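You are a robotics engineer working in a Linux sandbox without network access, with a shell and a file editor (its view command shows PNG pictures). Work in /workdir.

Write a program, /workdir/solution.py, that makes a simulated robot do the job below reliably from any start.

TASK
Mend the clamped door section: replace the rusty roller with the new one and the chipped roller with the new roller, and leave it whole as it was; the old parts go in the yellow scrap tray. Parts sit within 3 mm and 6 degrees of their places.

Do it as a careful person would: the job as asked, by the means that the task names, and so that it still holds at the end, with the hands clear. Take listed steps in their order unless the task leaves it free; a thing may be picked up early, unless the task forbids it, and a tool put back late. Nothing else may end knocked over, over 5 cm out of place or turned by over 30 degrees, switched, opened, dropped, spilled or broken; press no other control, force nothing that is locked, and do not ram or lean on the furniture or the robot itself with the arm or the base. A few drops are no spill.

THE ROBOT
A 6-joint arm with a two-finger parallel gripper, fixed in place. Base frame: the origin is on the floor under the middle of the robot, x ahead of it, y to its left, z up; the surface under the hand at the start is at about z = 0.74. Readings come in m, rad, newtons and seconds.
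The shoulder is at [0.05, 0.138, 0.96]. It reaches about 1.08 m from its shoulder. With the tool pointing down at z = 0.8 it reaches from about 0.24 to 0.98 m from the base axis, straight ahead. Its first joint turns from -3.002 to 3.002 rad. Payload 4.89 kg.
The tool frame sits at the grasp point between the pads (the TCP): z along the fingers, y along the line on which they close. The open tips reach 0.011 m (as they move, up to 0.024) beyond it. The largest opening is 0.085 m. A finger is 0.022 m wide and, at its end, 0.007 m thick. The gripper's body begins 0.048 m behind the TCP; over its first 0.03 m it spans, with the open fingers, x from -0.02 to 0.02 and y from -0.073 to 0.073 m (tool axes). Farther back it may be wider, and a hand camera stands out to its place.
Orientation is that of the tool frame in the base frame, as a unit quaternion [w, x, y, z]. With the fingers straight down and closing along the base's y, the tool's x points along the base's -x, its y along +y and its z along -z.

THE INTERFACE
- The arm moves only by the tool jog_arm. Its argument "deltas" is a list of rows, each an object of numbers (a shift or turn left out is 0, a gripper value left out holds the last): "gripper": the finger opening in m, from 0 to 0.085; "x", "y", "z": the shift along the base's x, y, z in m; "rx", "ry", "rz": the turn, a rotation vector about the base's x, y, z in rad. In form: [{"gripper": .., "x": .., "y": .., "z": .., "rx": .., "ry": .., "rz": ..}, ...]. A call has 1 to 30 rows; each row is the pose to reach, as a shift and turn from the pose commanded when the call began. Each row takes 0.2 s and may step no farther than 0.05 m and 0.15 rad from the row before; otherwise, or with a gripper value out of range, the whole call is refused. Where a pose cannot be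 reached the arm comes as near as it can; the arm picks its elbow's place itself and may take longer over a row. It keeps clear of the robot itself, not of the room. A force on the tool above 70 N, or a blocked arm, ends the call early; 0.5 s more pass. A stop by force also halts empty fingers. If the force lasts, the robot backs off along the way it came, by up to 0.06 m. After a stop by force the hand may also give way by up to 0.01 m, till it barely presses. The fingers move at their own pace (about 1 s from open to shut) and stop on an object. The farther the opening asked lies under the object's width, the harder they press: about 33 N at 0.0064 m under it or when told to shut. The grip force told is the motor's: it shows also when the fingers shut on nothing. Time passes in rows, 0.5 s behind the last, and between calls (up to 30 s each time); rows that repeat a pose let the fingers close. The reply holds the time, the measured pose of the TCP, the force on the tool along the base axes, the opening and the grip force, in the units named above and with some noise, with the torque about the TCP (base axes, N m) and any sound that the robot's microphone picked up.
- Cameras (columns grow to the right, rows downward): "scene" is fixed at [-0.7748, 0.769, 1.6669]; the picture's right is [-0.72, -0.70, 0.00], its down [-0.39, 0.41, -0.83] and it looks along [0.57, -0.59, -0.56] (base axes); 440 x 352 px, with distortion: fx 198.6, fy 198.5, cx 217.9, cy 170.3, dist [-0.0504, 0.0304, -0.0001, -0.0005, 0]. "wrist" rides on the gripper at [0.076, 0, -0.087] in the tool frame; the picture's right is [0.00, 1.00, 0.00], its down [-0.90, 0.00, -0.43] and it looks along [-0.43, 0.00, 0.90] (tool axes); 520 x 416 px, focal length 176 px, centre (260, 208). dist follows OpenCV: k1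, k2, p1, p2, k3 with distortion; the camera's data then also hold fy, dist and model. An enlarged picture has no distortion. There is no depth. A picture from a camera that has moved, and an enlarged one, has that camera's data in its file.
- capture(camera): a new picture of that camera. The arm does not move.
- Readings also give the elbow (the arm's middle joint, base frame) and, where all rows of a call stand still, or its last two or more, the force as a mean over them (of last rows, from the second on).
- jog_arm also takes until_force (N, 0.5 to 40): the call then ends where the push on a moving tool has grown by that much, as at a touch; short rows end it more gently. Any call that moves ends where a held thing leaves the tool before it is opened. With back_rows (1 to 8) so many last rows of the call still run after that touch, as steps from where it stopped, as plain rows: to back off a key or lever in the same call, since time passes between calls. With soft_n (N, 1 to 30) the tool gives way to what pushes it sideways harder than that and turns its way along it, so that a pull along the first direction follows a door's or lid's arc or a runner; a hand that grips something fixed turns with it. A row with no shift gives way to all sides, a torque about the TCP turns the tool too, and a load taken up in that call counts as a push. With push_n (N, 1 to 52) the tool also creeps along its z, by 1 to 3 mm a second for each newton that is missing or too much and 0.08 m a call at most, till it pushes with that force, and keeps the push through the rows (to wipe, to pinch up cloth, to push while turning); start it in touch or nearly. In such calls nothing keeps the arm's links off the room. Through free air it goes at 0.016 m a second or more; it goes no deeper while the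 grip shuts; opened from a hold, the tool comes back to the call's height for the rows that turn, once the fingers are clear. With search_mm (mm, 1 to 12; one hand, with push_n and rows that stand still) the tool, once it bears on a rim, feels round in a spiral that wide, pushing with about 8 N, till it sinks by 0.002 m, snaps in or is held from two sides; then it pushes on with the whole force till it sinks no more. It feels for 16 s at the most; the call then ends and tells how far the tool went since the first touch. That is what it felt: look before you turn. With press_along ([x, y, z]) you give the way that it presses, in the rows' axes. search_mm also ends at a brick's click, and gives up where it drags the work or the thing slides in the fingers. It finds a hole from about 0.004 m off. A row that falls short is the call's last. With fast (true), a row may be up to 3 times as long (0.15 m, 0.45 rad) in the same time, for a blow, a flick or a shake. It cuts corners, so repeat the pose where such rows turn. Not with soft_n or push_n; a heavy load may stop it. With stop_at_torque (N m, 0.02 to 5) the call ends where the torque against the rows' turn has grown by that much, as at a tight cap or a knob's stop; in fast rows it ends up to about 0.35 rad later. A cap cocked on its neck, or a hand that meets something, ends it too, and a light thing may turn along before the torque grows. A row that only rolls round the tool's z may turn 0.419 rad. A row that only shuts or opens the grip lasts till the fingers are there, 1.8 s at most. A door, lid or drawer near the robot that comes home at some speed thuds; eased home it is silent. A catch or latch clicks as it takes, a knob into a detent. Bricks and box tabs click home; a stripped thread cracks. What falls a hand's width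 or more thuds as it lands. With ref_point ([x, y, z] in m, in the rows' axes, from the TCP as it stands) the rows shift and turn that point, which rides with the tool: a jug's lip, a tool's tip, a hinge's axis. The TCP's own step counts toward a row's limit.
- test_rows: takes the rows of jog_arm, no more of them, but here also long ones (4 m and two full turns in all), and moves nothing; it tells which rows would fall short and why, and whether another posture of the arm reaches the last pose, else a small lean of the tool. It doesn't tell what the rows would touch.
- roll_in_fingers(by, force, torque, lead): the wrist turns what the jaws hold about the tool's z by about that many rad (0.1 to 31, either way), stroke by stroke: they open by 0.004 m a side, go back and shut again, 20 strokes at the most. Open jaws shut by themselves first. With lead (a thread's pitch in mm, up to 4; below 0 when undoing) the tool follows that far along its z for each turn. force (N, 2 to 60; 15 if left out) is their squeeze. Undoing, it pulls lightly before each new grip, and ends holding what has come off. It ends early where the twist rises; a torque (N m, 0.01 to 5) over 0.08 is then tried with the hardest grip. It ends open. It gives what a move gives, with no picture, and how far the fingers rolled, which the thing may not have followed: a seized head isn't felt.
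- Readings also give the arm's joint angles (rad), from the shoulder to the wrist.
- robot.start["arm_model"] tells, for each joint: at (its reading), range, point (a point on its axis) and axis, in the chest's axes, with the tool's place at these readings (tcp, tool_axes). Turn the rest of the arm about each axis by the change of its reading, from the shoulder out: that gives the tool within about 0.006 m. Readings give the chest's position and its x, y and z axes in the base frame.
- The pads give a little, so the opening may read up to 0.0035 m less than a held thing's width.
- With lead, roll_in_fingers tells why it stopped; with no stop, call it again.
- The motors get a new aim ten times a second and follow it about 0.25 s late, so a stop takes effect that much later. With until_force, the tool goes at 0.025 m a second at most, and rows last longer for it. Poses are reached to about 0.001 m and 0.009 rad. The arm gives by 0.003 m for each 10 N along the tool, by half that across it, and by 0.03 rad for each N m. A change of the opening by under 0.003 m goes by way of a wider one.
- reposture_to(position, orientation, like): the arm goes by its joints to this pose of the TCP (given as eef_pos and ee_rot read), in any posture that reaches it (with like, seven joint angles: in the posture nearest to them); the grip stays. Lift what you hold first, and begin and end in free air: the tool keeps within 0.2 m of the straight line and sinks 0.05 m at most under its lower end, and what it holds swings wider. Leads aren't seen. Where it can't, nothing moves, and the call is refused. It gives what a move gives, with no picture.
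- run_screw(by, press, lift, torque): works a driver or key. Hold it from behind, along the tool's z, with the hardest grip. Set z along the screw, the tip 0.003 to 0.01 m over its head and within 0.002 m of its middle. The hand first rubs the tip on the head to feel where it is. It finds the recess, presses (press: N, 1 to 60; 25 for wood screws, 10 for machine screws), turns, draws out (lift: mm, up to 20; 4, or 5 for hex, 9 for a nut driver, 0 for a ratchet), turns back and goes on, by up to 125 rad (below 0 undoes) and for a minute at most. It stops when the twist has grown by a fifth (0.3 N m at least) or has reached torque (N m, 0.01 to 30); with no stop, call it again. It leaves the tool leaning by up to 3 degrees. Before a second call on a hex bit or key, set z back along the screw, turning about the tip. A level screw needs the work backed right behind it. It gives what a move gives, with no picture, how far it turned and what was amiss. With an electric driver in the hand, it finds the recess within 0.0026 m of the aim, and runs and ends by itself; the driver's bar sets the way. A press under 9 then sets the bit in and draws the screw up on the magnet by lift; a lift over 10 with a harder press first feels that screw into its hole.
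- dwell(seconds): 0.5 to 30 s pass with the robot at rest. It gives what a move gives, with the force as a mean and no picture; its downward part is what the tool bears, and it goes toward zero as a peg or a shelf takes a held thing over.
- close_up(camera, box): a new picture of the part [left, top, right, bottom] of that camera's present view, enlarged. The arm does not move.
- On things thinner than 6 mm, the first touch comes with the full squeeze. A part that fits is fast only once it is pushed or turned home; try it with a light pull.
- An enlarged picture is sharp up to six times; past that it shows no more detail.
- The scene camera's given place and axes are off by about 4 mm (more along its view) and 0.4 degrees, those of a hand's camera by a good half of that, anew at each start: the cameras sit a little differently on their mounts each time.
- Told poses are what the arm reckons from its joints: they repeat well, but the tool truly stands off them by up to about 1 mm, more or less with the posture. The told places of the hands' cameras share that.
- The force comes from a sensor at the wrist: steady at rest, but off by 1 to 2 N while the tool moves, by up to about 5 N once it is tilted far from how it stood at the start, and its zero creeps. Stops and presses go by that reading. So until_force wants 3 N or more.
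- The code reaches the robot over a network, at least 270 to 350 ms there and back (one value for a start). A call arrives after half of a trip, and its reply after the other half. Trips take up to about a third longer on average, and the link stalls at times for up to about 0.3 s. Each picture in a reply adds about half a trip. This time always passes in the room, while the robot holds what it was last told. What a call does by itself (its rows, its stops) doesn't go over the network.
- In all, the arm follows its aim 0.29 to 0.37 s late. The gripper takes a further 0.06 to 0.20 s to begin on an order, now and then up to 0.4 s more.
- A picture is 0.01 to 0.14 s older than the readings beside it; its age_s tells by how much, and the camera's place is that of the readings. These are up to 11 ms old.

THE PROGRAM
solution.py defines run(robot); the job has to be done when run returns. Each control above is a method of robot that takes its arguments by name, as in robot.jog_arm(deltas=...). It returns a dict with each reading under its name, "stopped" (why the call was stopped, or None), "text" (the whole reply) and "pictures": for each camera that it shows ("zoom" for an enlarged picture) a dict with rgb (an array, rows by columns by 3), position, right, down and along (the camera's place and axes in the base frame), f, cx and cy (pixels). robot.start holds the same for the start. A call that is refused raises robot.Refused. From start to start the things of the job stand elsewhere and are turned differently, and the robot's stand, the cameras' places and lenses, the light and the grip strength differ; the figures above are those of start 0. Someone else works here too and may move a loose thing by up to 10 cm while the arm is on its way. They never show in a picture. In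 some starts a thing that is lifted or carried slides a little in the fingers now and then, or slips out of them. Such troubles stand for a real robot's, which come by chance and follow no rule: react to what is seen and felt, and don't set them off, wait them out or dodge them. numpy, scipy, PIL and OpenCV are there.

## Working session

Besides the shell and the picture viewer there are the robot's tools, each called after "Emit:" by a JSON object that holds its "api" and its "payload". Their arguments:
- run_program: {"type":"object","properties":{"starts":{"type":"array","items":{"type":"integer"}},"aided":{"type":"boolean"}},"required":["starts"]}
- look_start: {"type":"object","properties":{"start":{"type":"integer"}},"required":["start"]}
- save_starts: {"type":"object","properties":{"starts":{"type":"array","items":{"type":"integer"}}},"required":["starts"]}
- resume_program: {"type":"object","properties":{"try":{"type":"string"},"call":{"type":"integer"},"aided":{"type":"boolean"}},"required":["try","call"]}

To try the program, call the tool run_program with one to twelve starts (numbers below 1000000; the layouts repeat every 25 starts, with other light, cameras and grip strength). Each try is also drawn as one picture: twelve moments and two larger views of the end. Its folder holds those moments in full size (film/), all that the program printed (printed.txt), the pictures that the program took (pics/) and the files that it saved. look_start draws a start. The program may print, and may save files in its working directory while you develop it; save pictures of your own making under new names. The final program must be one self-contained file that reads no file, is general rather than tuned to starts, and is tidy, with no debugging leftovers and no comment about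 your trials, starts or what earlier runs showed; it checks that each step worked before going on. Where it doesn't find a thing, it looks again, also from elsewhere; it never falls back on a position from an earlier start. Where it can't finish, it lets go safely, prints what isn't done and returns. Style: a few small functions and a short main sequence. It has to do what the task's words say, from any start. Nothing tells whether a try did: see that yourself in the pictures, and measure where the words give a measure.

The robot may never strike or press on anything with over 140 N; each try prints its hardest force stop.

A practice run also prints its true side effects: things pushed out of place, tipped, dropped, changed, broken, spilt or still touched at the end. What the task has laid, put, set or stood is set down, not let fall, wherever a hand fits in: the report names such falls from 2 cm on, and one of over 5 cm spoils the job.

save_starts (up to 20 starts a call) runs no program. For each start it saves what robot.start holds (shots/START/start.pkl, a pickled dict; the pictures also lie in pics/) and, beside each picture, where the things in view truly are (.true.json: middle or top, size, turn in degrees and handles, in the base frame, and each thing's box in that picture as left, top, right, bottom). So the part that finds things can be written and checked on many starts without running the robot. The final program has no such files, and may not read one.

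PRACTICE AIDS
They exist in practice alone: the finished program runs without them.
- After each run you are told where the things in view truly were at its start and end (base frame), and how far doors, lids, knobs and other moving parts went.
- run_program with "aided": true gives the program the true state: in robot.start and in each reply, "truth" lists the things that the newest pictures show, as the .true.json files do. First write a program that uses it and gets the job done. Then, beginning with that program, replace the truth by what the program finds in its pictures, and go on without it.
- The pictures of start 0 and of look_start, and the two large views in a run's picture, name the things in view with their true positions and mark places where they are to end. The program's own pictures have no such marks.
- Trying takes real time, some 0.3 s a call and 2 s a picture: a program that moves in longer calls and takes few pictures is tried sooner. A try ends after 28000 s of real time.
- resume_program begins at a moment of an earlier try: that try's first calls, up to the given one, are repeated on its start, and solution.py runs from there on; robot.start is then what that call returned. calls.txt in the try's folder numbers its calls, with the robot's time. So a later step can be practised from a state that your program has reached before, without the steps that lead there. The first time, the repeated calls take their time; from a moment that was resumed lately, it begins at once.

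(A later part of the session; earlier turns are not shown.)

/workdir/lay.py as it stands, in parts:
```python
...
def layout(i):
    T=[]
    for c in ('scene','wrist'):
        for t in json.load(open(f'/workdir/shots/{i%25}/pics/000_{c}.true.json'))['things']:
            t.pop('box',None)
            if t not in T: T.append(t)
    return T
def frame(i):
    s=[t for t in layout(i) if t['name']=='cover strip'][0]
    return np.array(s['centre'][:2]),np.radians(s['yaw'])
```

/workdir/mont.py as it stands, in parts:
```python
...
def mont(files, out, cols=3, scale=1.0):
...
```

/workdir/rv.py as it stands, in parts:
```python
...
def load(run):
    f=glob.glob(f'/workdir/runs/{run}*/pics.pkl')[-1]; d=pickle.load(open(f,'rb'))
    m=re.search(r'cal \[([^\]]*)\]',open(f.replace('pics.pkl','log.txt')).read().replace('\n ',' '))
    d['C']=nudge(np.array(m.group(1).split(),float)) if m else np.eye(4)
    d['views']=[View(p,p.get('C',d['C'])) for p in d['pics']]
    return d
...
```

```bash
cd /workdir && sed -n 296,378p job.py; echo ------; cat x0.py; echo ------; cat trace.py; echo -----; cat log.py; echo -----; cat rv.py; echo ----; cat sm.py
```

```text
    return inv(arm.pose) @ pose


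# ---------------------------------------------------------------- room for the hand

def elbow_room(view, door, middle, radius, own=()):
    """From a picture, a function that tells how far some points stay from all that stands round a place.

    The door is known; anything else but bare bench and the own (pose, box) pairs is taken for a steep hill."""
    cell = 0.003
    plane = level(middle, BENCH, heading(door))
    image, ticks = view.plan(plane, radius, cell)
    image = cv2.GaussianBlur(np.log(image + 20), (0, 0), 0.6)
    slope = np.nan_to_num(np.hypot(*(np.linalg.norm(d, axis=2) for d in np.gradient(image, axis=(0, 1)))), nan=1)
    known = np.zeros(slope.shape, np.uint8)
    eye = carry(inv(plane), view.camera[:3, 3])
    for pose, solid in [(door, solid) for solid in DOOR_SOLIDS] + list(own):
        rays = carry(inv(plane) @ pose, list(product(*solid))) - eye
        shade = eye[:2] - rays[:, :2] * eye[2] / rays[:, 2:]
        cv2.fillConvexPoly(known, cv2.convexHull(np.round((shade - ticks[0]) / cell).astype(np.int32)), 1)
    known = ndimage.distance_transform_edt(known == 0) < 5
    # Soft shadows have no sharp edge in them.
    edges = ndimage.binary_propagation((slope > 0.12) & ~known, np.ones((3, 3)), (slope > 0.05) & ~known)
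    labels, _ = ndimage.label(ndimage.binary_opening(~edges, iterations=2))
    central = labels[np.hypot(*np.meshgrid(ticks, ticks)) < radius / 2]
    bare = labels == np.bincount(central[central > 0], minlength=1).argmax()
    beside = cell * (ndimage.distance_transform_edt(bare) - ndimage.distance_transform_edt(~bare))

    def clearance(points):
        x, y, z = carry(inv(plane), points).T
        side = ndimage.map_coordinates(beside, (np.array([y, x]) - ticks[0]) / cell, order=1, mode="nearest")
        local = carry(inv(door), points)[:, None]
        gaps = np.maximum(DOOR_SOLIDS[..., 0] - local, local - DOOR_SOLIDS[..., 1]).max(2)
        return min(gaps.min(), np.maximum(side, side + (z - 0.02) / 3).min())
    return clearance


def roomiest(arm, clearance, points, options, enough):
    """Of (tool pose, cost) pairs, the pose in reach that leaves the points on the tool most room for its cost."""
    def merit(option):
        T, cost = option
        room = clearance(carry(T, points))
        return min(room, enough) + 4 * min(room, 0.003) - cost - 0.0003 * abs(arm.posture(T)[1])

    options = [(T, cost) for T, cost in options if arm.reaches(T, frame(z=0.16) @ T)]
    if not options:
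        raise Miss("the place is out of reach")
    return max(options, key=merit)[0]


def free_place(arm, door, part, grip, wish, turns=(0,)):
    """A pose for a part on bare bench before the door, near the wished place."""
    middle = level(door @ frame(wish[0] / 2, -0.18), BENCH + part.size[2])
    arm.rise(CLEAR + 0.04)
    arm.hover(middle, 0.28)
    clearance = elbow_room(arm.zoom(middle, 0.3), door, middle, 0.36)
    points = np.vstack([fingers(0.07), carry(inv(grip), cloud(*part.body, 0.01))])
    options = [(level(door @ frame(x, y, 0, turn), middle[2, 3]) @ grip,
                0.05 * np.hypot(x - wish[0], y - wish[1]) + 0.005 * abs(turn))
               for x in np.arange(-0.24, 0.25, 0.03) for y in np.arange(-0.29, -0.08, 0.02) for turn in turns]
    return roomiest(arm, clearance, points, options, 0.035) @ inv(grip)


def loose_grip(arm, clearance, roller):
    """The grip on a loose roller for which there is most room."""
    opening = roller.width + PLAY
    ways = [(y, turn, 0.08 * abs(y)) for y in (-0.026, -0.02, -0.01, 0, 0.01, 0.02) for turn in (0, np.pi)]
    ways += [(-0.005, turn, 0.003) for turn in (-np.pi / 2, np.pi / 2)]
    options = [(roller.pose @ frame(0, y, 0.011 * abs(lean) - 0.015, turn, roll=lean) @ frame(z=fingertip(opening)) @ DOWN,
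                cost + 0.005 * abs(lean)) for y, turn, cost in ways for lean in np.arange(-0.6, 0.61, 0.15)]
    return inv(roller.pose) @ roomiest(arm, clearance, hand(opening), options, 0.012)


def covered(view, pose):
    """How much of the tray's floor under a roller's pose is hidden by something."""
    points = carry(pose, cloud((-0.02, 0.02), (-0.02, 0.02), (-0.008, -0.008)))
    return 1 - yellow(view.colours(points)).sum() / len(points)


def tray_place(arm, site):
    """A pose in the free half of the tray, tipped up as far as the arm's reach asks for."""
    view = locate(arm, site, site.tray).view
    flat = min((site.tray.pose @ frame(0, y, -0.007) for y in (0.033, -0.031)), key=lambda T: max(covered(view, T), 0.2))
------

def setup(robot):
    arm = Arm(robot)
    ends = [SimpleNamespace(worn=replace(w), new=replace(NEW), rivet=replace(RIVET)) for w in (RUSTY, CHIPPED)]
    site = SimpleNamespace(ends=ends, strip=replace(STRIP), tray=replace(TRAY))
    survey(arm, site)
    return arm, site

def drop(arm, shift, rows=5, lead=3):
    """Opens the fingers while moving: they are open after about `lead` rows."""
    d = [dict(zip('xyz', map(float, np.array(shift) * (k + 1)))) for k in range(rows)]
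    d[max(0, lead - 2)]['gripper'] = min(0.085, arm.width + 0.03)
    part, arm.load = arm.load, None
    arm.read(arm.robot.jog_arm(deltas=d)); arm.aim = arm.pose
    part.pose = arm.pose @ arm.hold

def state(arm, D, name):
    T = arm.robot.capture(camera='scene')['truth'] + arm.robot.capture(camera='wrist')['truth']
    return sorted({(t['tilt'], tuple(np.round(carry(inv(D), t['centre']), 3).tolist()), round(t['yaw'] - np.degrees(heading(D)))) for t in T if t['name'] == name})

------
_TRACE = 'find_door locate calibrate measure seen_hold free_place loose_grip covered tray_place take set_down take_strip lay_strip_flat flip_strip find_roller take_loose_roller take_fallen_rivet find_rivet draw_rivet push_rivet let_go survey park_strip park_rivet scrap_roller insert_roller refit_rivet refit_strip'.split()
-----


# ================= development harness =================
import time as _time, traceback as _tb, pickle as _pk
_LOG = open('log.txt', 'w'); _S = {'D': np.eye(4), 'n': 0, 'depth': 0, 'pics': [], 'arm': None, 'true': {}}
def _p(T):
    E = inv(_S['D']) @ T
    return '(%.4f %.4f %.4f y%.1f)' % (*E[:3, 3], np.degrees(heading(E)))
def _fmt(x):
    if isinstance(x, np.ndarray) and x.shape == (4, 4): return _p(x) if x[2, 3] > 0.5 else 'rel' + _fmt(np.r_[x[:3, 3]]) + 'lean%.0f' % np.degrees(np.arccos(min(1, abs(x[2, 2]))))
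    if isinstance(x, np.ndarray): return np.array2string(x, precision=4, suppress_small=True) if x.size < 10 else '..'
    if isinstance(x, float): return '%.4f' % x
    if hasattr(x, 'name'): return x.name + ('' if x.pose is None else _p(x.pose))
    if isinstance(x, (tuple, list)): return '[' + ' '.join(map(_fmt, x)) + ']' if len(x) < 7 else '[..]'
    return str(x) if isinstance(x, (str, int, bool, type(None), np.bool_)) else '.'
def note(*a):
    print('  ' * _S['depth'] + ' '.join(map(_fmt, a)), file=_LOG, flush=True)
def _true(r, radius):
    return [f"{t['name'][:7]}{_p(frame(*t.get('centre', t.get('top')), np.radians(t.get('yaw', 0))))}t{t.get('tilt')}" for t in r.get('truth') or []
            if t.get('tilt') is not None and np.linalg.norm(np.array(t.get('centre', t.get('top'))) - _S['tcp']) < radius]
class _Proxy:
    def __init__(s, r): s._r = r; s.start = r.start; s.Refused = r.Refused
    def __getattr__(s, name):
        def call(**k):
            r = getattr(s._r, name)(**k); _S['n'] += 1; arm = _S['arm']
            if name in ('close_up', 'capture'):
                pic = list(r['pictures'].values())[0]
                _S['pics'].append(dict(pic, n=_S['n'], T=arm.pose, C=arm.correction, truth=r.get('truth'), load=arm.load and arm.load.name, hold=arm.hold))
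                note(f"#{_S['n']} pic{len(_S['pics'])-1}", *_true(r, 0.1))
                if arm.load and r.get('truth'):
                    P = arm.load.pose
                    near = [t for t in r['truth'] if t.get('tilt') is not None and t['name'].endswith(arm.load.name[-5:]) and np.linalg.norm(np.array(t['centre']) - P[:3, 3]) < 0.04]
                    for t in near: note('HELD', t['name'], carry(inv(P), t['centre']) + [0, 0, arm.load.size[2] / 2], 'tilt', t['tilt'], 'want %.0f' % np.degrees(np.arccos(min(1, P[2, 2]))))
            elif 'eef_pos' in r:
                T = frame(*r['eef_pos']); T[:3, :3] = Rotation.from_quat(np.roll(r['ee_rot'], -1)).as_matrix(); _S['tcp'] = T[:3, 3]
                F = _S['D'][:3, :3].T @ r['force']
                extra = {a: b for a, b in r.items() if a not in _S['keys'] and not a.startswith(('joints allow', 'stop', 'mean', 'heard')) and a not in ('stopped', 'text', 'pictures', 'truth')}
                snd = [l for l in r['text'].splitlines() if 'sound' in l.lower() or 'hear' in l.lower()]
                note(f"#{_S['n']} t{r['clock']:.0f}", name[:3], len(k.get('deltas', [])), *[f'{a}={b}' for a, b in k.items() if a != 'deltas'], T @ inv(DOWN), 'lean%.0f' % np.degrees(np.arccos(min(1, -T[2, 2]))),
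                     'F(%.1f %.1f %.1f)' % tuple(F), 'w%.4f' % r['gripper_width'], (r['stopped'] or '')[:48], *snd, 'EXTRA ' + str(extra) if extra else '')
            return r
        return call
def _wrap(f, name, quiet=False):
    def g(*a, **k):
        if not quiet: note('>', name, *[x for x in a if _fmt(x) != '.'])
        _S['depth'] += 1
        try: r = f(*a, **k)
        except Exception as e:
            _S['depth'] -= 1; note('!', name, repr(e)); raise
        _S['depth'] -= 1
        if name == 'find_door': _S['D'] = level(r, 0)
        if name == 'measure' and a[1] is DOOR: note('door moved by', r[0]); _S['D'] = level(r[0], 0)
        if name == 'calibrate': note('cal', np.r_[a[0].correction[:3, 3], rotvec(a[0].correction)])
        if r is not None: note('<', name, r)
        return r
    return g
for _n in _TRACE: globals()[_n] = _wrap(globals()[_n], _n, _n in ('fit', 'covered', 'seen_hold', 'loose_grip'))
_fit = fit
def fit(views, outline, pose, reach=0.004, free=(0, 1, 5)):
    r = _fit(views, outline, pose, reach, free)
    import sys as _sys
    if _sys._getframe(1).f_code.co_name != '<genexpr>': note('< fit', r)
    return r
best_fit = _wrap(best_fit, 'best_fit', True)
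_init, _feel = Arm.__init__, Arm.feel
def _init2(self, robot): _S['arm'] = self; _init(self, robot)
def _feel2(self, goal, force, step=0.002):
    if self.load and force != 6 and force != 35 and self.robot.start.get('truth') is not None: self.zoom(self.pose @ frame(z=0.025), 0.04)
    return _feel(self, goal, force, step)
Arm.__init__, Arm.feel = _init2, _feel2
_run = run
def run(robot):
    _S['keys'] = set(robot.start); _S['tcp'] = np.array(robot.start['eef_pos'])
    try: _run(_Proxy(robot))
    except Exception: note(_tb.format_exc()); print('CRASH', _tb.format_exc()[-70:].splitlines()[-1])
    _pk.dump({'pics': _S['pics'], 'D': _S['D']}, open('pics.pkl', 'wb'))
-----
from dev import *
import pickle,glob,re
from mont import mont
def load(run):
    f=glob.glob(f'/workdir/runs/{run}*/pics.pkl')[-1]; d=pickle.load(open(f,'rb'))
    m=re.search(r'cal \[([^\]]*)\]',open(f.replace('pics.pkl','log.txt')).read().replace('\n ',' '))
    d['C']=nudge(np.array(m.group(1).split(),float)) if m else np.eye(4)
    d['views']=[View(p,p.get('C',d['C'])) for p in d['pics']]
    return d
def draw(v,items=(),label=''):
    im=v.rgb[...,::-1].astype(np.uint8).copy()
    for k,(o,P) in enumerate(items):
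        for x,y in v.pixel(carry(P,o[:,0])):
            if abs(x)<3000 and abs(y)<3000: cv2.circle(im,(int(round(x)),int(round(y))),1,[(0,0,255),(0,255,0),(255,0,0)][k%3],-1)
    im=im[::-1,::-1].copy(); cv2.putText(im,str(label),(5,18),0,0.6,(255,0,255),2); return im
if __name__=='__main__':
    import sys
    d=load(sys.argv[1]); ks=list(map(int,sys.argv[2:])) or range(len(d['views']))
    ims=[draw(d['views'][k],label=k) for k in ks]
    mont(ims,'v/m.png',3 if len(ims)<10 else 4 if len(ims)<17 else 7,1 if len(ims)<10 else 0.75 if len(ims)<17 else 0.45)
----
"""Short account of a run's logs."""
import sys,glob,re,numpy as np
for f in sorted(glob.glob(f'/workdir/runs/{sys.argv[1]}_start*/log.txt')):
    L=open(f).read().splitlines(); print('==',f.split('/')[-2]); step=''; last=''
    for i,l in enumerate(L):
        if l.startswith('> '): step=l.split()[1]
        if l.lstrip().startswith('#') and ' t' in l[:20]: last=l.strip()
        if l.startswith('! '): print('  ',l[2:110],'|',last[:62])
        if 'search_mm' in l: print('   search in',step,l.strip()[:12], re.sub(r'.*\] ','',l)[:90])
        if 'EXTRA' in l and 'search_mm' not in l: print('   extra',step,l.strip()[:10],l.split('EXTRA')[1][:110])
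        m=re.search(r'HELD (.*) \[(.*)\] tilt (\S+) want (\S+)',l)
        if m:
            d=np.array(m.group(2).split(),float)
            if np.linalg.norm(d)>0.0023 or abs(float(m.group(3))-float(m.group(4)))>1: print('   slid',step,l.strip(),L[i-1].split()[:2])
```

```bash
cd /workdir && cat x3.py | tail -n +$(($(wc -l < x0.py)+1)); echo -----; cat x7.py | tail -n +$(($(wc -l < x0.py)+1)); ls runs | tail -30; ls runs/038_start201; cat runs/038_start201/printed.txt
```

```text
def run(robot):
    arm, site = setup(robot); D = site.door
    rng = np.random.default_rng(int(abs(D[0, 3] * 1e5)))
    insist(arm, site, park_strip)
    end = site.ends[0]
    for k in range(6):
        draw_rivet(arm, end.rivet, find_rivet(arm, site, end))
        a, b = site.ends[k % 2].rivet_seat[:3, 3], site.stand[:3, 3]
        if rng.random() < 0.5: a, b = b, a
        way = (b - a) * (1, 1, 0); u = way / np.linalg.norm(way); p = a + way * rng.uniform(0.05, 1) - 0.046 * u
        travel(arm, frame(p[0], p[1], CLEAR + 0.015, heading(D)) @ DOWN, CLEAR + 0.015)
        note('== drop', arm.pose)
        drop(arm, 0.02 * u, 4)
        robot.dwell(seconds=2)
        print(k, np.round(carry(inv(D), p + 0.046 * u)[:2], 3), [t for t in state(arm, D, 'push rivet') if not (abs(t[1][0] - 0.165) < 0.003 and abs(t[1][1]) < 0.002)])
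        for attempt in range(2):
            try:
                arm.rise(CLEAR); park_rivet(arm, site, end); break
            except Miss as m:
                print('Miss', m)
                if not arm.load: arm.release()
        else: return
    insist(arm, site, refit_rivet, end)
-----

def truth_of(arm, name, near):
    T = arm.robot.capture(camera='wrist')['truth']
    return min((t for t in T if t['name'] == name), key=lambda t: np.linalg.norm(np.array(t['centre']) - near[:3, 3]))

def stand_up(arm, site, roller, turn, place, tip=0):
    """Stands a flat roller on edge at a place (x along the slab)."""
    opening = roller.width + PLAY
    grip = frame(0, 0, -0.005, turn, roll=-0.9) @ frame(z=fingertip(opening + 0.014) - 0.001) @ DOWN
    if abs(abs(turn) - np.pi / 2) < 0.1: grip = frame(0, -0.0035) @ grip
    take(arm, roller, grip, doubt=0.007)
    pose = level(place, BENCH + 0.03) @ frame(pitch=tip, roll=1.5) @ frame(yaw=-turn) @ frame(z=0.0095)
    goal = pose @ inv(arm.hold)
    travel(arm, frame(z=0.02) @ goal)
    arm.feel(frame(z=-0.015) @ goal, 3, 0.0015)
    arm.release(); arm.grip(0.085)
    arm.go(frame(z=0.07) @ arm.aim); arm.rise(CLEAR + 0.04)

def upset(arm, site, roller, rng):
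    insist(arm, site, upset1, roller, rng)

def upset1(arm, site, roller, rng):
    let_go(arm, site)
    D = site.door; turn = rng.choice([0, 0, np.pi, np.pi / 2])
    locate(arm, site, roller)
    mid = frame(0, 0, -0.015) @ frame(z=fingertip(0.066)) @ DOWN
    spot_ = free_place(arm, D, replace(roller, size=(0.09, 0.09, 0.019)), mid, (rng.uniform(-0.2, 0.2), -0.12))
    take(arm, roller, frame(0, 0, -0.015, 0 if abs(heading(inv(D) @ roller.pose)) < 1.57 else np.pi) @ frame(z=fingertip(0.066)) @ DOWN, last_look=True)
    flat = min((spot_ @ frame(yaw=-turn + e) for e in (np.pi / 2, -np.pi / 2)), key=lambda T: abs(arm.posture(T @ inv(arm.hold))[1]))
    set_down(arm, flat)
    stand_up(arm, site, roller, turn, level(spot_, BENCH, heading(flat) + turn + rng.uniform(-0.8, 0.8)), 0.3 * (turn == 0) * rng.choice([-1, 1]))
    t = truth_of(arm, roller.name, spot_); print(roller.name, round(turn, 1), t['tilt'], t['foot_top_z'])
    roller.pose = frame(*rng.uniform(-0.06, 0.06, 2)) @ spot_

def run(robot):
    arm, site = setup(robot); D = site.door
    rng = np.random.default_rng(int(abs(D[0, 3] * 1e5)))
    insist(arm, site, park_strip)
    for end in site.ends:
        insist(arm, site, park_rivet, end)
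        if end is site.ends[1]:
            take(arm, end.worn, WHEEL_GRIP)
            pull(arm, end.pocket @ frame(y=-0.045) @ inv(arm.hold), 0.003)
            let_go(arm, site); upset(arm, site, end.worn, rng)
        if not insist(arm, site, scrap_roller, end): return
        if end is site.ends[1]:
            take_loose_roller(arm, site, end.new, end.pocket); let_go(arm, site); upset(arm, site, end.new, rng)
        if not insist(arm, site, insert_roller, end): return
        insist(arm, site, refit_rivet, end)
    print('ok'); arm.rise(1.0)
032_start157
032_start161
032_start163
032_start167
032_start168
032_start186
033_start169
033_start170
034_start171
034_start172
034_start173
034_start174
035_start171
035_start173
036_start175
036_start176
036_start177
037_start175
037_start176
037_start177
038_start200
038_start201
038_start202
038_start203
038_start204
038_start205
038_start206
038_start207
038_start208
038_start209
calls.txt
film
film.png
pics
printed.txt
solution.py
Miss: the rivet slipped out of the fingers
Miss: the fingers met something on their way to the fallen rivet
Miss: the fingers met something on their way to the fallen rivet
Miss: the fingers met something on their way to the fallen rivet
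Miss: the fingers met something on their way to the fallen rivet
Miss: the fingers met something on their way to the fallen rivet
Not done: draw the chipped roller's rivet; put the chipped roller in the tray; slide a new roller in; push its rivet home; put the cover strip back
```

```bash
cd /workdir && ls runs/038_start201/pics | tail -30; ls runs/038_start203/pics | tail -20; cat runs/038_start203/printed.txt; cat runs/038_start209/printed.txt;  ls runs/038_start209/pics | tail -40; cat mont.py
```

```text
183_zoom.json
183_zoom.png
185_zoom.json
185_zoom.png
187_zoom.json
187_zoom.png
196_zoom.json
196_zoom.png
199_zoom.json
199_zoom.png
201_zoom.json
201_zoom.png
204_zoom.json
204_zoom.png
212_zoom.json
212_zoom.png
216_zoom.json
216_zoom.png
218_zoom.json
218_zoom.png
220_zoom.json
220_zoom.png
229_zoom.json
229_zoom.png
232_zoom.json
232_zoom.png
234_zoom.json
234_zoom.png
236_zoom.json
236_zoom.png
237_zoom.json
237_zoom.png
244_zoom.json
244_zoom.png
247_zoom.json
247_zoom.png
251_zoom.json
251_zoom.png
256_zoom.json
256_zoom.png
258_zoom.json
258_zoom.png
263_zoom.json
263_zoom.png
270_zoom.json
270_zoom.png
272_zoom.json
272_zoom.png
277_zoom.json
277_zoom.png
Miss: the new roller slipped out of the fingers
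Miss: the fingers met something on their way to the new roller
Miss: the fingers met something on their way to the new roller
Miss: the new roller is not where it was
Miss: the fingers met something on their way to the new roller
Miss: the new roller is not where it was
Not done: slide a new roller in; push its rivet home; put the cover strip back
Miss: the new roller slipped out of the fingers
Miss: the chipped roller slipped out of the fingers
Miss: the place is out of reach
Miss: the place is out of reach
Miss: the place is out of reach
Miss: the place is out of reach
Miss: no roller on edge was found
Not done: put the chipped roller in the tray; slide a new roller in; push its rivet home; put the cover strip back
541_zoom.json
541_zoom.png
543_zoom.json
543_zoom.png
545_zoom.json
545_zoom.png
547_zoom.json
547_zoom.png
549_zoom.json
549_zoom.png
551_zoom.json
551_zoom.png
553_zoom.json
553_zoom.png
555_zoom.json
555_zoom.png
557_zoom.json
557_zoom.png
559_zoom.json
559_zoom.png
562_zoom.json
562_zoom.png
564_zoom.json
564_zoom.png
566_zoom.json
566_zoom.png
568_zoom.json
568_zoom.png
570_zoom.json
570_zoom.png
572_zoom.json
572_zoom.png
574_zoom.json
574_zoom.png
576_zoom.json
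576_zoom.png
578_zoom.json
578_zoom.png
580_zoom.json
580_zoom.png
import sys, cv2, numpy as np
def mont(files, out, cols=3, scale=1.0):
    ims=[cv2.imread(f) if isinstance(f,str) else f for f in files]
    ims=[cv2.resize(i,None,fx=scale,fy=scale,interpolation=cv2.INTER_CUBIC if scale>1 else cv2.INTER_AREA) for i in ims]
    h=max(i.shape[0] for i in ims); w=max(i.shape[1] for i in ims)
    rows=(len(ims)+cols-1)//cols
    M=np.zeros((rows*h,cols*w,3),np.uint8)
    for k,i in enumerate(ims):
        M[k//cols*h:k//cols*h+i.shape[0],k%cols*w:k%cols*w+i.shape[1]]=i
    cv2.imwrite(out,M)
if __name__=='__main__':
    mont(sys.argv[4:],sys.argv[1],int(sys.argv[2]),float(sys.argv[3]))
```

View /workdir/runs/038_start201/film.png

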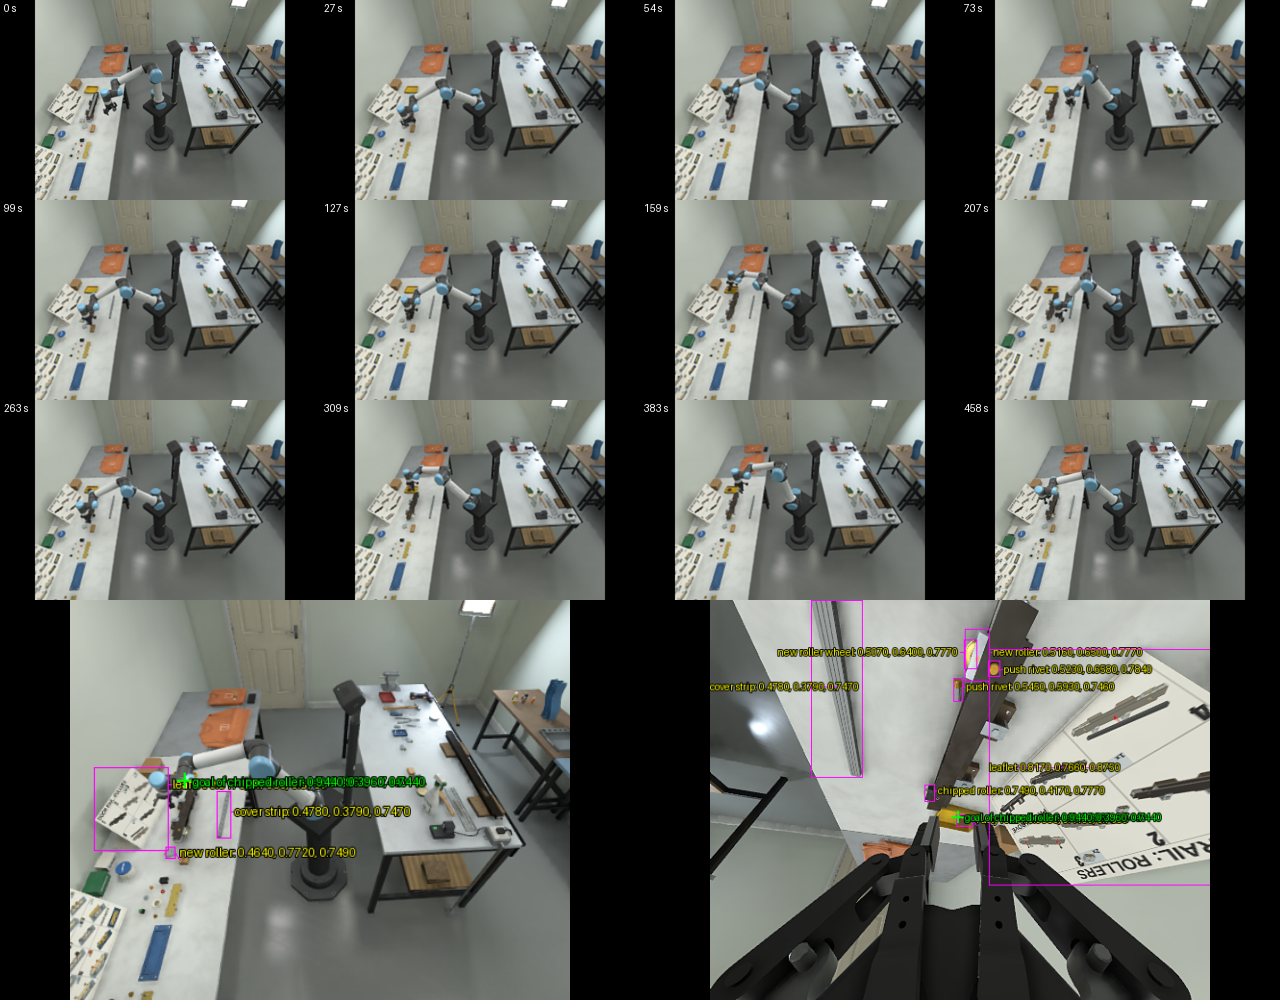

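```bash
cd /workdir && ls runs/038_start209/pics/*.png | awk -F/ '{print $4}' | tr '\n' ' ' | cut -c1-900; python3 - <<'E'
import cv2
from mont import mont
import glob
fs=['runs/038_start201/pics/236_zoom.png','runs/038_start201/pics/220_zoom.png','runs/038_start203/pics/270_zoom.png','runs/038_start203/pics/272_zoom.png','runs/038_start203/pics/277_zoom.png']
g=sorted(glob.glob('runs/038_start209/pics/*_zoom.png'))
fs.append([f for f in g if int(f.split('/')[-1][:3])>230][0])
mont([cv2.imread(f)[::-1,::-1] for f in fs],'v/m.png',3,1)
E
```

```text
000_scene.png 000_wrist.png 002_zoom.png 005_zoom.png 007_zoom.png 010_zoom.png 012_zoom.png 016_zoom.png 020_zoom.png 022_zoom.png 025_zoom.png 059_zoom.png 061_zoom.png 075_zoom.png 087_zoom.png 089_zoom.png 092_zoom.png 094_zoom.png 099_zoom.png 108_zoom.png 111_zoom.png 115_zoom.png 132_zoom.png 135_zoom.png 140_zoom.png 144_zoom.png 177_zoom.png 188_zoom.png 190_zoom.png 193_zoom.png 195_zoom.png 197_zoom.png 199_zoom.png 202_zoom.png 204_zoom.png 206_zoom.png 208_zoom.png 210_zoom.png 213_zoom.png 215_zoom.png 217_zoom.png 219_zoom.png 222_zoom.png 224_zoom.png 226_zoom.png 228_zoom.png 230_zoom.png 233_zoom.png 235_zoom.png 237_zoom.png 239_zoom.png 241_zoom.png 243_zoom.png 246_zoom.png 248_zoom.png 250_zoom.png 252_zoom.png 254_zoom.png 256_zoom.png 258_zoom.png 262_zoom.png 264_zoom.png 266_zoom.png 268_zoom.png 270_zoom.png 272_zoom.png 274_zoom.png 277_zoom.png 279_zoom.png 2
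```

View /workdir/v/m.png

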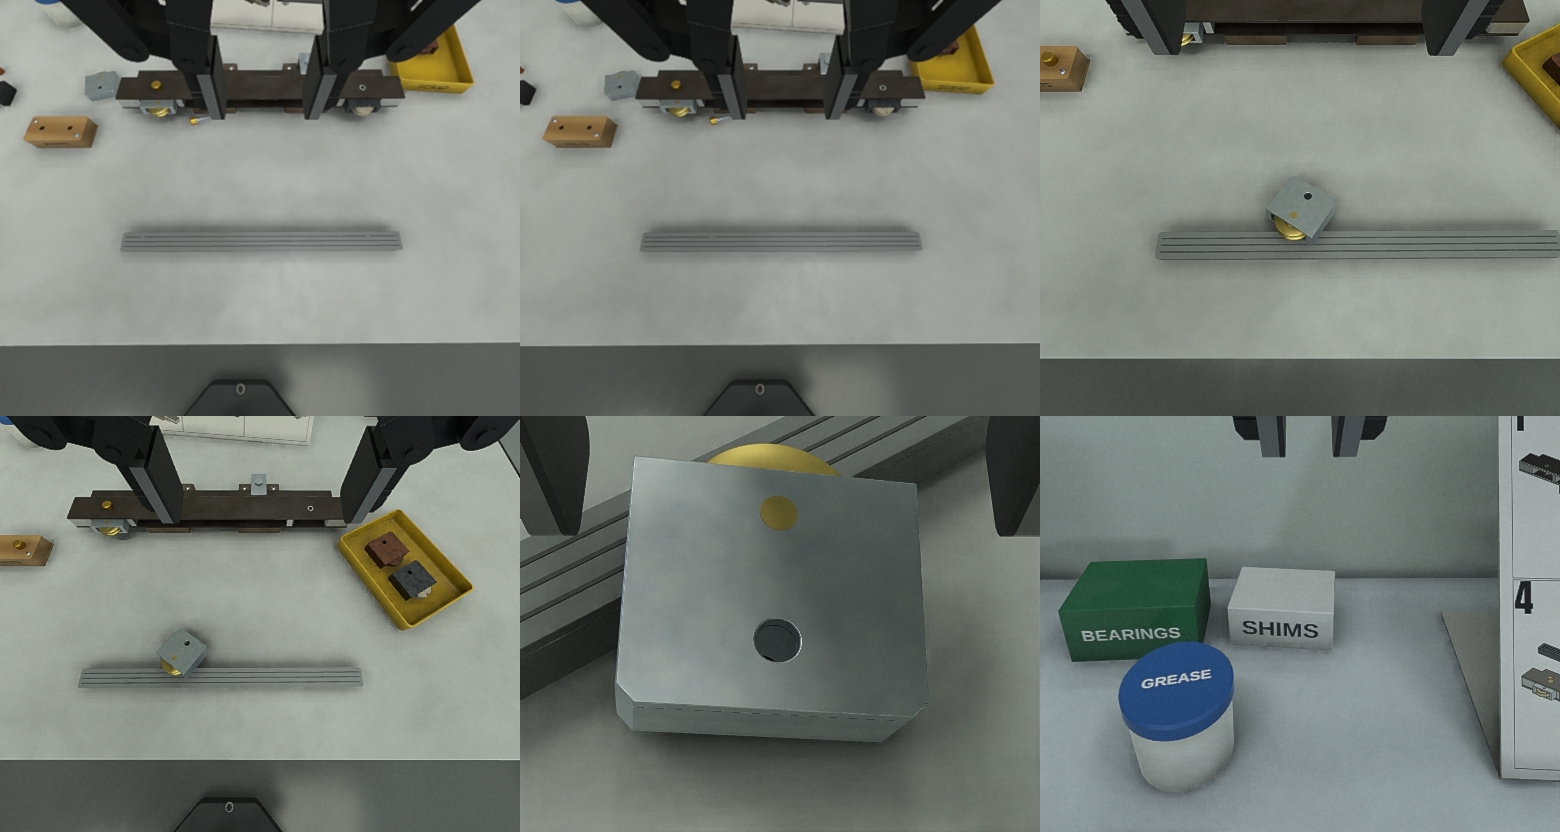

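```bash
cd /workdir && ls shots | tr '\n' ' '; ls shots/1/pics; python3 - <<'E'
import json,glob
j=json.load(open(glob.glob('shots/1/pics/*scene.true.json')[0]))
print(json.dumps(j)[:1200])
E
ls *.py | tr '\n' ' '
```

```text
0 1 10 11 12 13 14 15 16 17 18 19 2 20 21 22 23 24 3 4 5 6 7 8 9 000_scene.json
000_scene.png
000_scene.true.json
000_wrist.json
000_wrist.png
000_wrist.true.json
{"time_s": 0.0, "things": [{"name": "new roller", "centre": [0.464, 0.772, 0.749], "size": [0.052, 0.045, 0.019], "yaw": 149.0, "tilt": 0, "foot_top_z": [0.74, 0.759], "box": [83, 204, 93, 213]}, {"name": "new roller", "centre": [0.563, 0.753, 0.749], "size": [0.052, 0.045, 0.019], "yaw": -135.0, "tilt": 0, "foot_top_z": [0.74, 0.759], "box": [80, 196, 91, 203]}, {"name": "cover strip", "centre": [0.64, 0.541, 0.799], "size": [0.38, 0.024, 0.014], "yaw": -45.0, "tilt": 0, "foot_top_z": [0.792, 0.806], "box": [96, 163, 121, 194]}, {"name": "chipped roller", "centre": [0.749, 0.417, 0.777], "size": [0.052, 0.045, 0.019], "yaw": -45.0, "tilt": 0, "foot_top_z": [0.768, 0.787]}, {"name": "yellow scrap tray", "top": [0.944, 0.396, 0.744], "size": [0.12, 0.16], "yaw": -50.0}]}
base.py base0.py base1.py base2.py base3.py base4.py base5.py cal.py dat.py dev.py dev0.py dev_before.py ex.py job.py job0.py job1.py job2.py job3.py job4.py job5.py lay.py lib0.py log.py mont.py rv.py sm.py solution.py t1.py t10.py t11.py t12.py t13.py t14.py t15.py t16.py t17.py t18.py t19.py t2.py t20.py t21.py t21b.py t22.py t23.py t24.py t25.py t3.py t4.py t5.py t6.py t7.py t8.py t9.py tools.py trace.py vis.py vis0.py vis1.py vis3.py vis4.py x0.py x1.py x2.py x3.py x4.py x5.py x6.py x7.py 
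```

```bash
cd /workdir && cat lay.py; python3 lay.py | head -40
```

```text
import json,pickle,numpy as np
def layout(i):
    T=[]
    for c in ('scene','wrist'):
        for t in json.load(open(f'/workdir/shots/{i%25}/pics/000_{c}.true.json'))['things']:
            t.pop('box',None)
            if t not in T: T.append(t)
    return T
def frame(i):
    s=[t for t in layout(i) if t['name']=='cover strip'][0]
    return np.array(s['centre'][:2]),np.radians(s['yaw'])
```

```bash
cd /workdir && cat > t30.py <<'E'
from lay import *
import glob,re
for i in range(25):
    try: c,y=frame(i)
    except Exception: print(i,'no strip'); continue
    R=np.array([[np.cos(y),np.sin(y)],[-np.sin(y),np.cos(y)]])
    if (R@c)[1]<0: R=-R; y+=np.pi
    out=[]
    for t in layout(i):
        if t['name'] in('cover strip','push rivet') or 'wheel' in t['name']: continue
        p=R@(np.array(t.get('centre',t.get('top'))[:2])-c)
        out.append('%s(%.2f %.2f %d)'%(t['name'][:5],*p,(t.get('yaw',0)-np.degrees(y)+180)%360-180))
    print(i,'base(%.2f %.2f)'%tuple(R@-c),' '.join(out))
E
python3 t30.py; grep -h "< calibrate" runs/03[2-7]*/log.txt | sort | uniq | head -20;  grep -h -A0 "< free_place" runs/03[2-7]*/log.txt | head -30 | tr -d '\n' | sed 's/< free_place//g'
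```

```text
0 base(-0.12 -0.84) new r(-0.21 -0.09 43) new r(-0.29 0.04 153) rusty(-0.16 -0.01 0) yello(0.35 0.06 14)
1 base(-0.07 -0.84) new r(-0.29 0.04 -166) new r(-0.20 0.10 -90) chipp(0.16 -0.01 0) yello(0.32 0.11 -5)
2 base(-0.22 -0.79) new r(-0.18 0.17 132) new r(-0.33 0.11 -109) chipp(0.17 -0.01 0) yello(0.33 -0.05 -28)
3 base(-0.02 -0.84) new r(-0.19 0.09 -34) new r(-0.05 -0.19 -136) rusty(-0.17 -0.01 0) yello(0.31 -0.09 28)
4 base(-0.07 -0.78) new r(-0.20 -0.22 -155) new r(0.10 -0.13 151) rusty(-0.16 -0.01 0) chipp(0.17 -0.01 0) yello(0.31 -0.03 -5)
5 base(-0.12 -0.74) new r(-0.36 0.04 -107) new r(-0.27 0.12 -165) rusty(-0.17 -0.01 0) chipp(0.16 -0.01 0) yello(0.35 0.07 39) leafl(0.00 0.20 9) end b(-0.47 0.02 3)
6 base(-0.07 -0.78) new r(-0.10 -0.21 54) new r(-0.02 0.12 155) rusty(-0.16 -0.01 0) chipp(0.17 -0.01 0) yello(0.32 0.05 0)
7 base(-0.22 -0.84) new r(-0.26 0.11 71) new r(-0.13 -0.11 24) rusty(-0.16 -0.01 0) chipp(0.16 -0.01 0) yello(0.32 -0.01 -9)
8 base(-0.12 -0.84) new r(-0.17 0.15 131) new r(-0.12 -0.16 -121) rusty(-0.16 -0.01 0) chipp(0.17 -0.01 0) yello(0.34 0.12 11)
9 base(-0.02 -0.84) new r(-0.40 0.11 5) new r(-0.24 0.06 92) rusty(-0.17 -0.01 0) yello(0.38 -0.03 -20)
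10 base(-0.02 -0.84) new r(-0.33 0.12 -30) new r(-0.15 0.08 168) chipp(0.17 -0.01 0) yello(0.35 -0.01 5) yello(0.35 -0.01 5)
11 base(-0.32 -0.58) new r(-0.20 0.13 105) new r(-0.27 0.24 167) rusty(-0.17 -0.01 0) yello(0.35 -0.07 -25) end b(-0.46 0.02 3) axle (-0.50 0.08 0) greas(-0.41 0.24 12) space(-0.53 0.01 0) knurl(-0.56 0.09 0) side (-0.57 -0.06 0) plate(-0.57 -0.06 0) sweep(-0.63 0.09 -4) flang(-0.66 0.01 0)
12 base(-0.07 -0.84) new r(-0.18 0.10 33) new r(-0.10 -0.13 37) rusty(-0.16 -0.01 0) chipp(0.16 -0.01 0) yello(0.31 0.01 4)
13 base(-0.12 -0.74) new r(-0.37 0.13 -30) new r(-0.18 -0.14 13) rusty(-0.17 -0.01 0) chipp(0.16 -0.01 0) yello(0.33 0.07 2)
14 base(-0.17 -0.74) new r(-0.16 0.10 -154) new r(-0.27 0.15 -82) rusty(-0.16 -0.01 0) chipp(0.16 -0.01 0) yello(0.31 -0.10 -3) yello(0.31 -0.10 -3)
15 base(-0.17 -0.84) new r(-0.39 0.07 154) new r(-0.21 0.09 -119) rusty(-0.16 -0.01 0) chipp(0.16 -0.01 0) yello(0.34 -0.09 12) end b(-0.47 0.02 3) side (-0.58 -0.06 0)
16 base(-0.12 -0.69) new r(-0.38 0.03 -65) new r(-0.25 0.16 -46) rusty(-0.16 -0.01 0) yello(0.37 0.08 20) end b(-0.46 0.02 3) space(-0.52 0.01 0) side (-0.57 -0.06 0) plate(-0.57 -0.06 0) axle (-0.50 0.08 0)
17 base(-0.02 -0.74) new r(-0.26 0.10 132) new r(-0.40 0.08 -153) rusty(-0.16 -0.01 0) chipp(0.17 -0.01 0) yello(0.35 0.03 0)
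18 base(-0.07 -0.84) new r(-0.30 0.03 -43) new r(-0.18 0.10 7) rusty(-0.16 -0.01 0) chipp(0.16 -0.01 0) yello(0.39 0.04 23)
19 base(-0.17 -0.74) new r(-0.40 0.02 103) new r(-0.23 0.06 -8) rusty(-0.16 -0.01 0) chipp(0.17 -0.01 0) yello(0.28 0.13 -7)
20 base(-0.07 -0.84) new r(-0.34 0.07 -162) new r(-0.18 0.08 -78) rusty(-0.16 -0.01 0) yello(0.29 0.11 1)
21 base(-0.17 -0.74) new r(-0.33 0.10 -78) new r(-0.03 -0.20 179) rusty(-0.16 -0.01 0) chipp(0.17 -0.01 0) yello(0.36 -0.01 -18)
22 base(-0.17 -0.84) new r(-0.37 0.07 29) new r(-0.19 0.13 -116) rusty(-0.16 -0.01 0) chipp(0.16 -0.01 0) yello(0.35 0.11 -32)
23 base(-0.12 -0.84) new r(-0.20 0.12 -106) new r(-0.28 0.09 85) rusty(-0.16 -0.01 0) chipp(0.17 -0.01 0) yello(0.35 0.05 37)
24 base(-0.17 -0.89) new r(0.01 -0.15 172) new r(-0.31 0.02 -153) rusty(-0.16 -0.01 0) chipp(0.17 -0.01 0) yello(0.33 -0.00 7)
  < calibrate (-0.3208 -0.0582 0.7700 y-0.0)
  < calibrate (-0.3217 -0.0582 0.7700 y-0.0)
  < calibrate (-0.3232 -0.0623 0.7700 y0.0)
  < calibrate (-0.3233 -0.0601 0.7700 y-0.1)
  < calibrate (-0.3235 -0.0624 0.7700 y-0.0)
  < calibrate (-0.3238 -0.0621 0.7700 y0.0)
  < calibrate (-0.3239 -0.0613 0.7700 y-0.1)
  < calibrate (-0.3241 -0.0581 0.7700 y0.1)
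  < calibrate (-0.3243 -0.0582 0.7700 y0.1)
  < calibrate (-0.3243 -0.0612 0.7700 y-0.0)
  < calibrate (-0.3249 -0.0606 0.7700 y-0.1)
  < calibrate (-0.3251 -0.0602 0.7700 y0.0)
  < calibrate (-0.3264 -0.0614 0.7700 y0.1)
  < calibrate (-0.3265 -0.0614 0.7700 y0.1)
  < calibrate (-0.3267 -0.0564 0.7700 y-0.2)
  < calibrate (-0.3267 -0.0610 0.7700 y-0.1)
  < calibrate (-0.3269 -0.0601 0.7700 y-0.1)
  < calibrate (-0.3275 -0.0639 0.7700 y-0.1)
  < calibrate (-0.3279 -0.0604 0.7700 y-0.0)
  < calibrate (-0.3281 -0.0604 0.7700 y0.0)
   (-0.0000 -0.2300 0.7540 y0.0)--     (0.0300 -0.1100 0.7590 y-0.0)--     (0.1500 -0.1300 0.7590 y0.0)--   (0.0000 -0.2300 0.7540 y0.0)--     (-0.1500 -0.1300 0.7590 y0.0)--     (0.1500 -0.1300 0.7590 y0.0)--   (-0.0000 -0.2300 0.7540 y-0.0)--     (-0.0300 -0.1100 0.7590 y-0.0)--     (-0.0300 -0.1100 0.7590 y-0.0)--   (-0.0000 -0.2300 0.7540 y-0.0)--     (-0.2100 -0.1100 0.7590 y0.0)--     (0.2400 -0.1300 0.7590 y-0.0)--   (-0.0000 -0.2300 0.7540 y0.0)--     (-0.1500 -0.1100 0.7590 y-0.0)--     (0.1800 -0.1300 0.7590 y0.0)--
```

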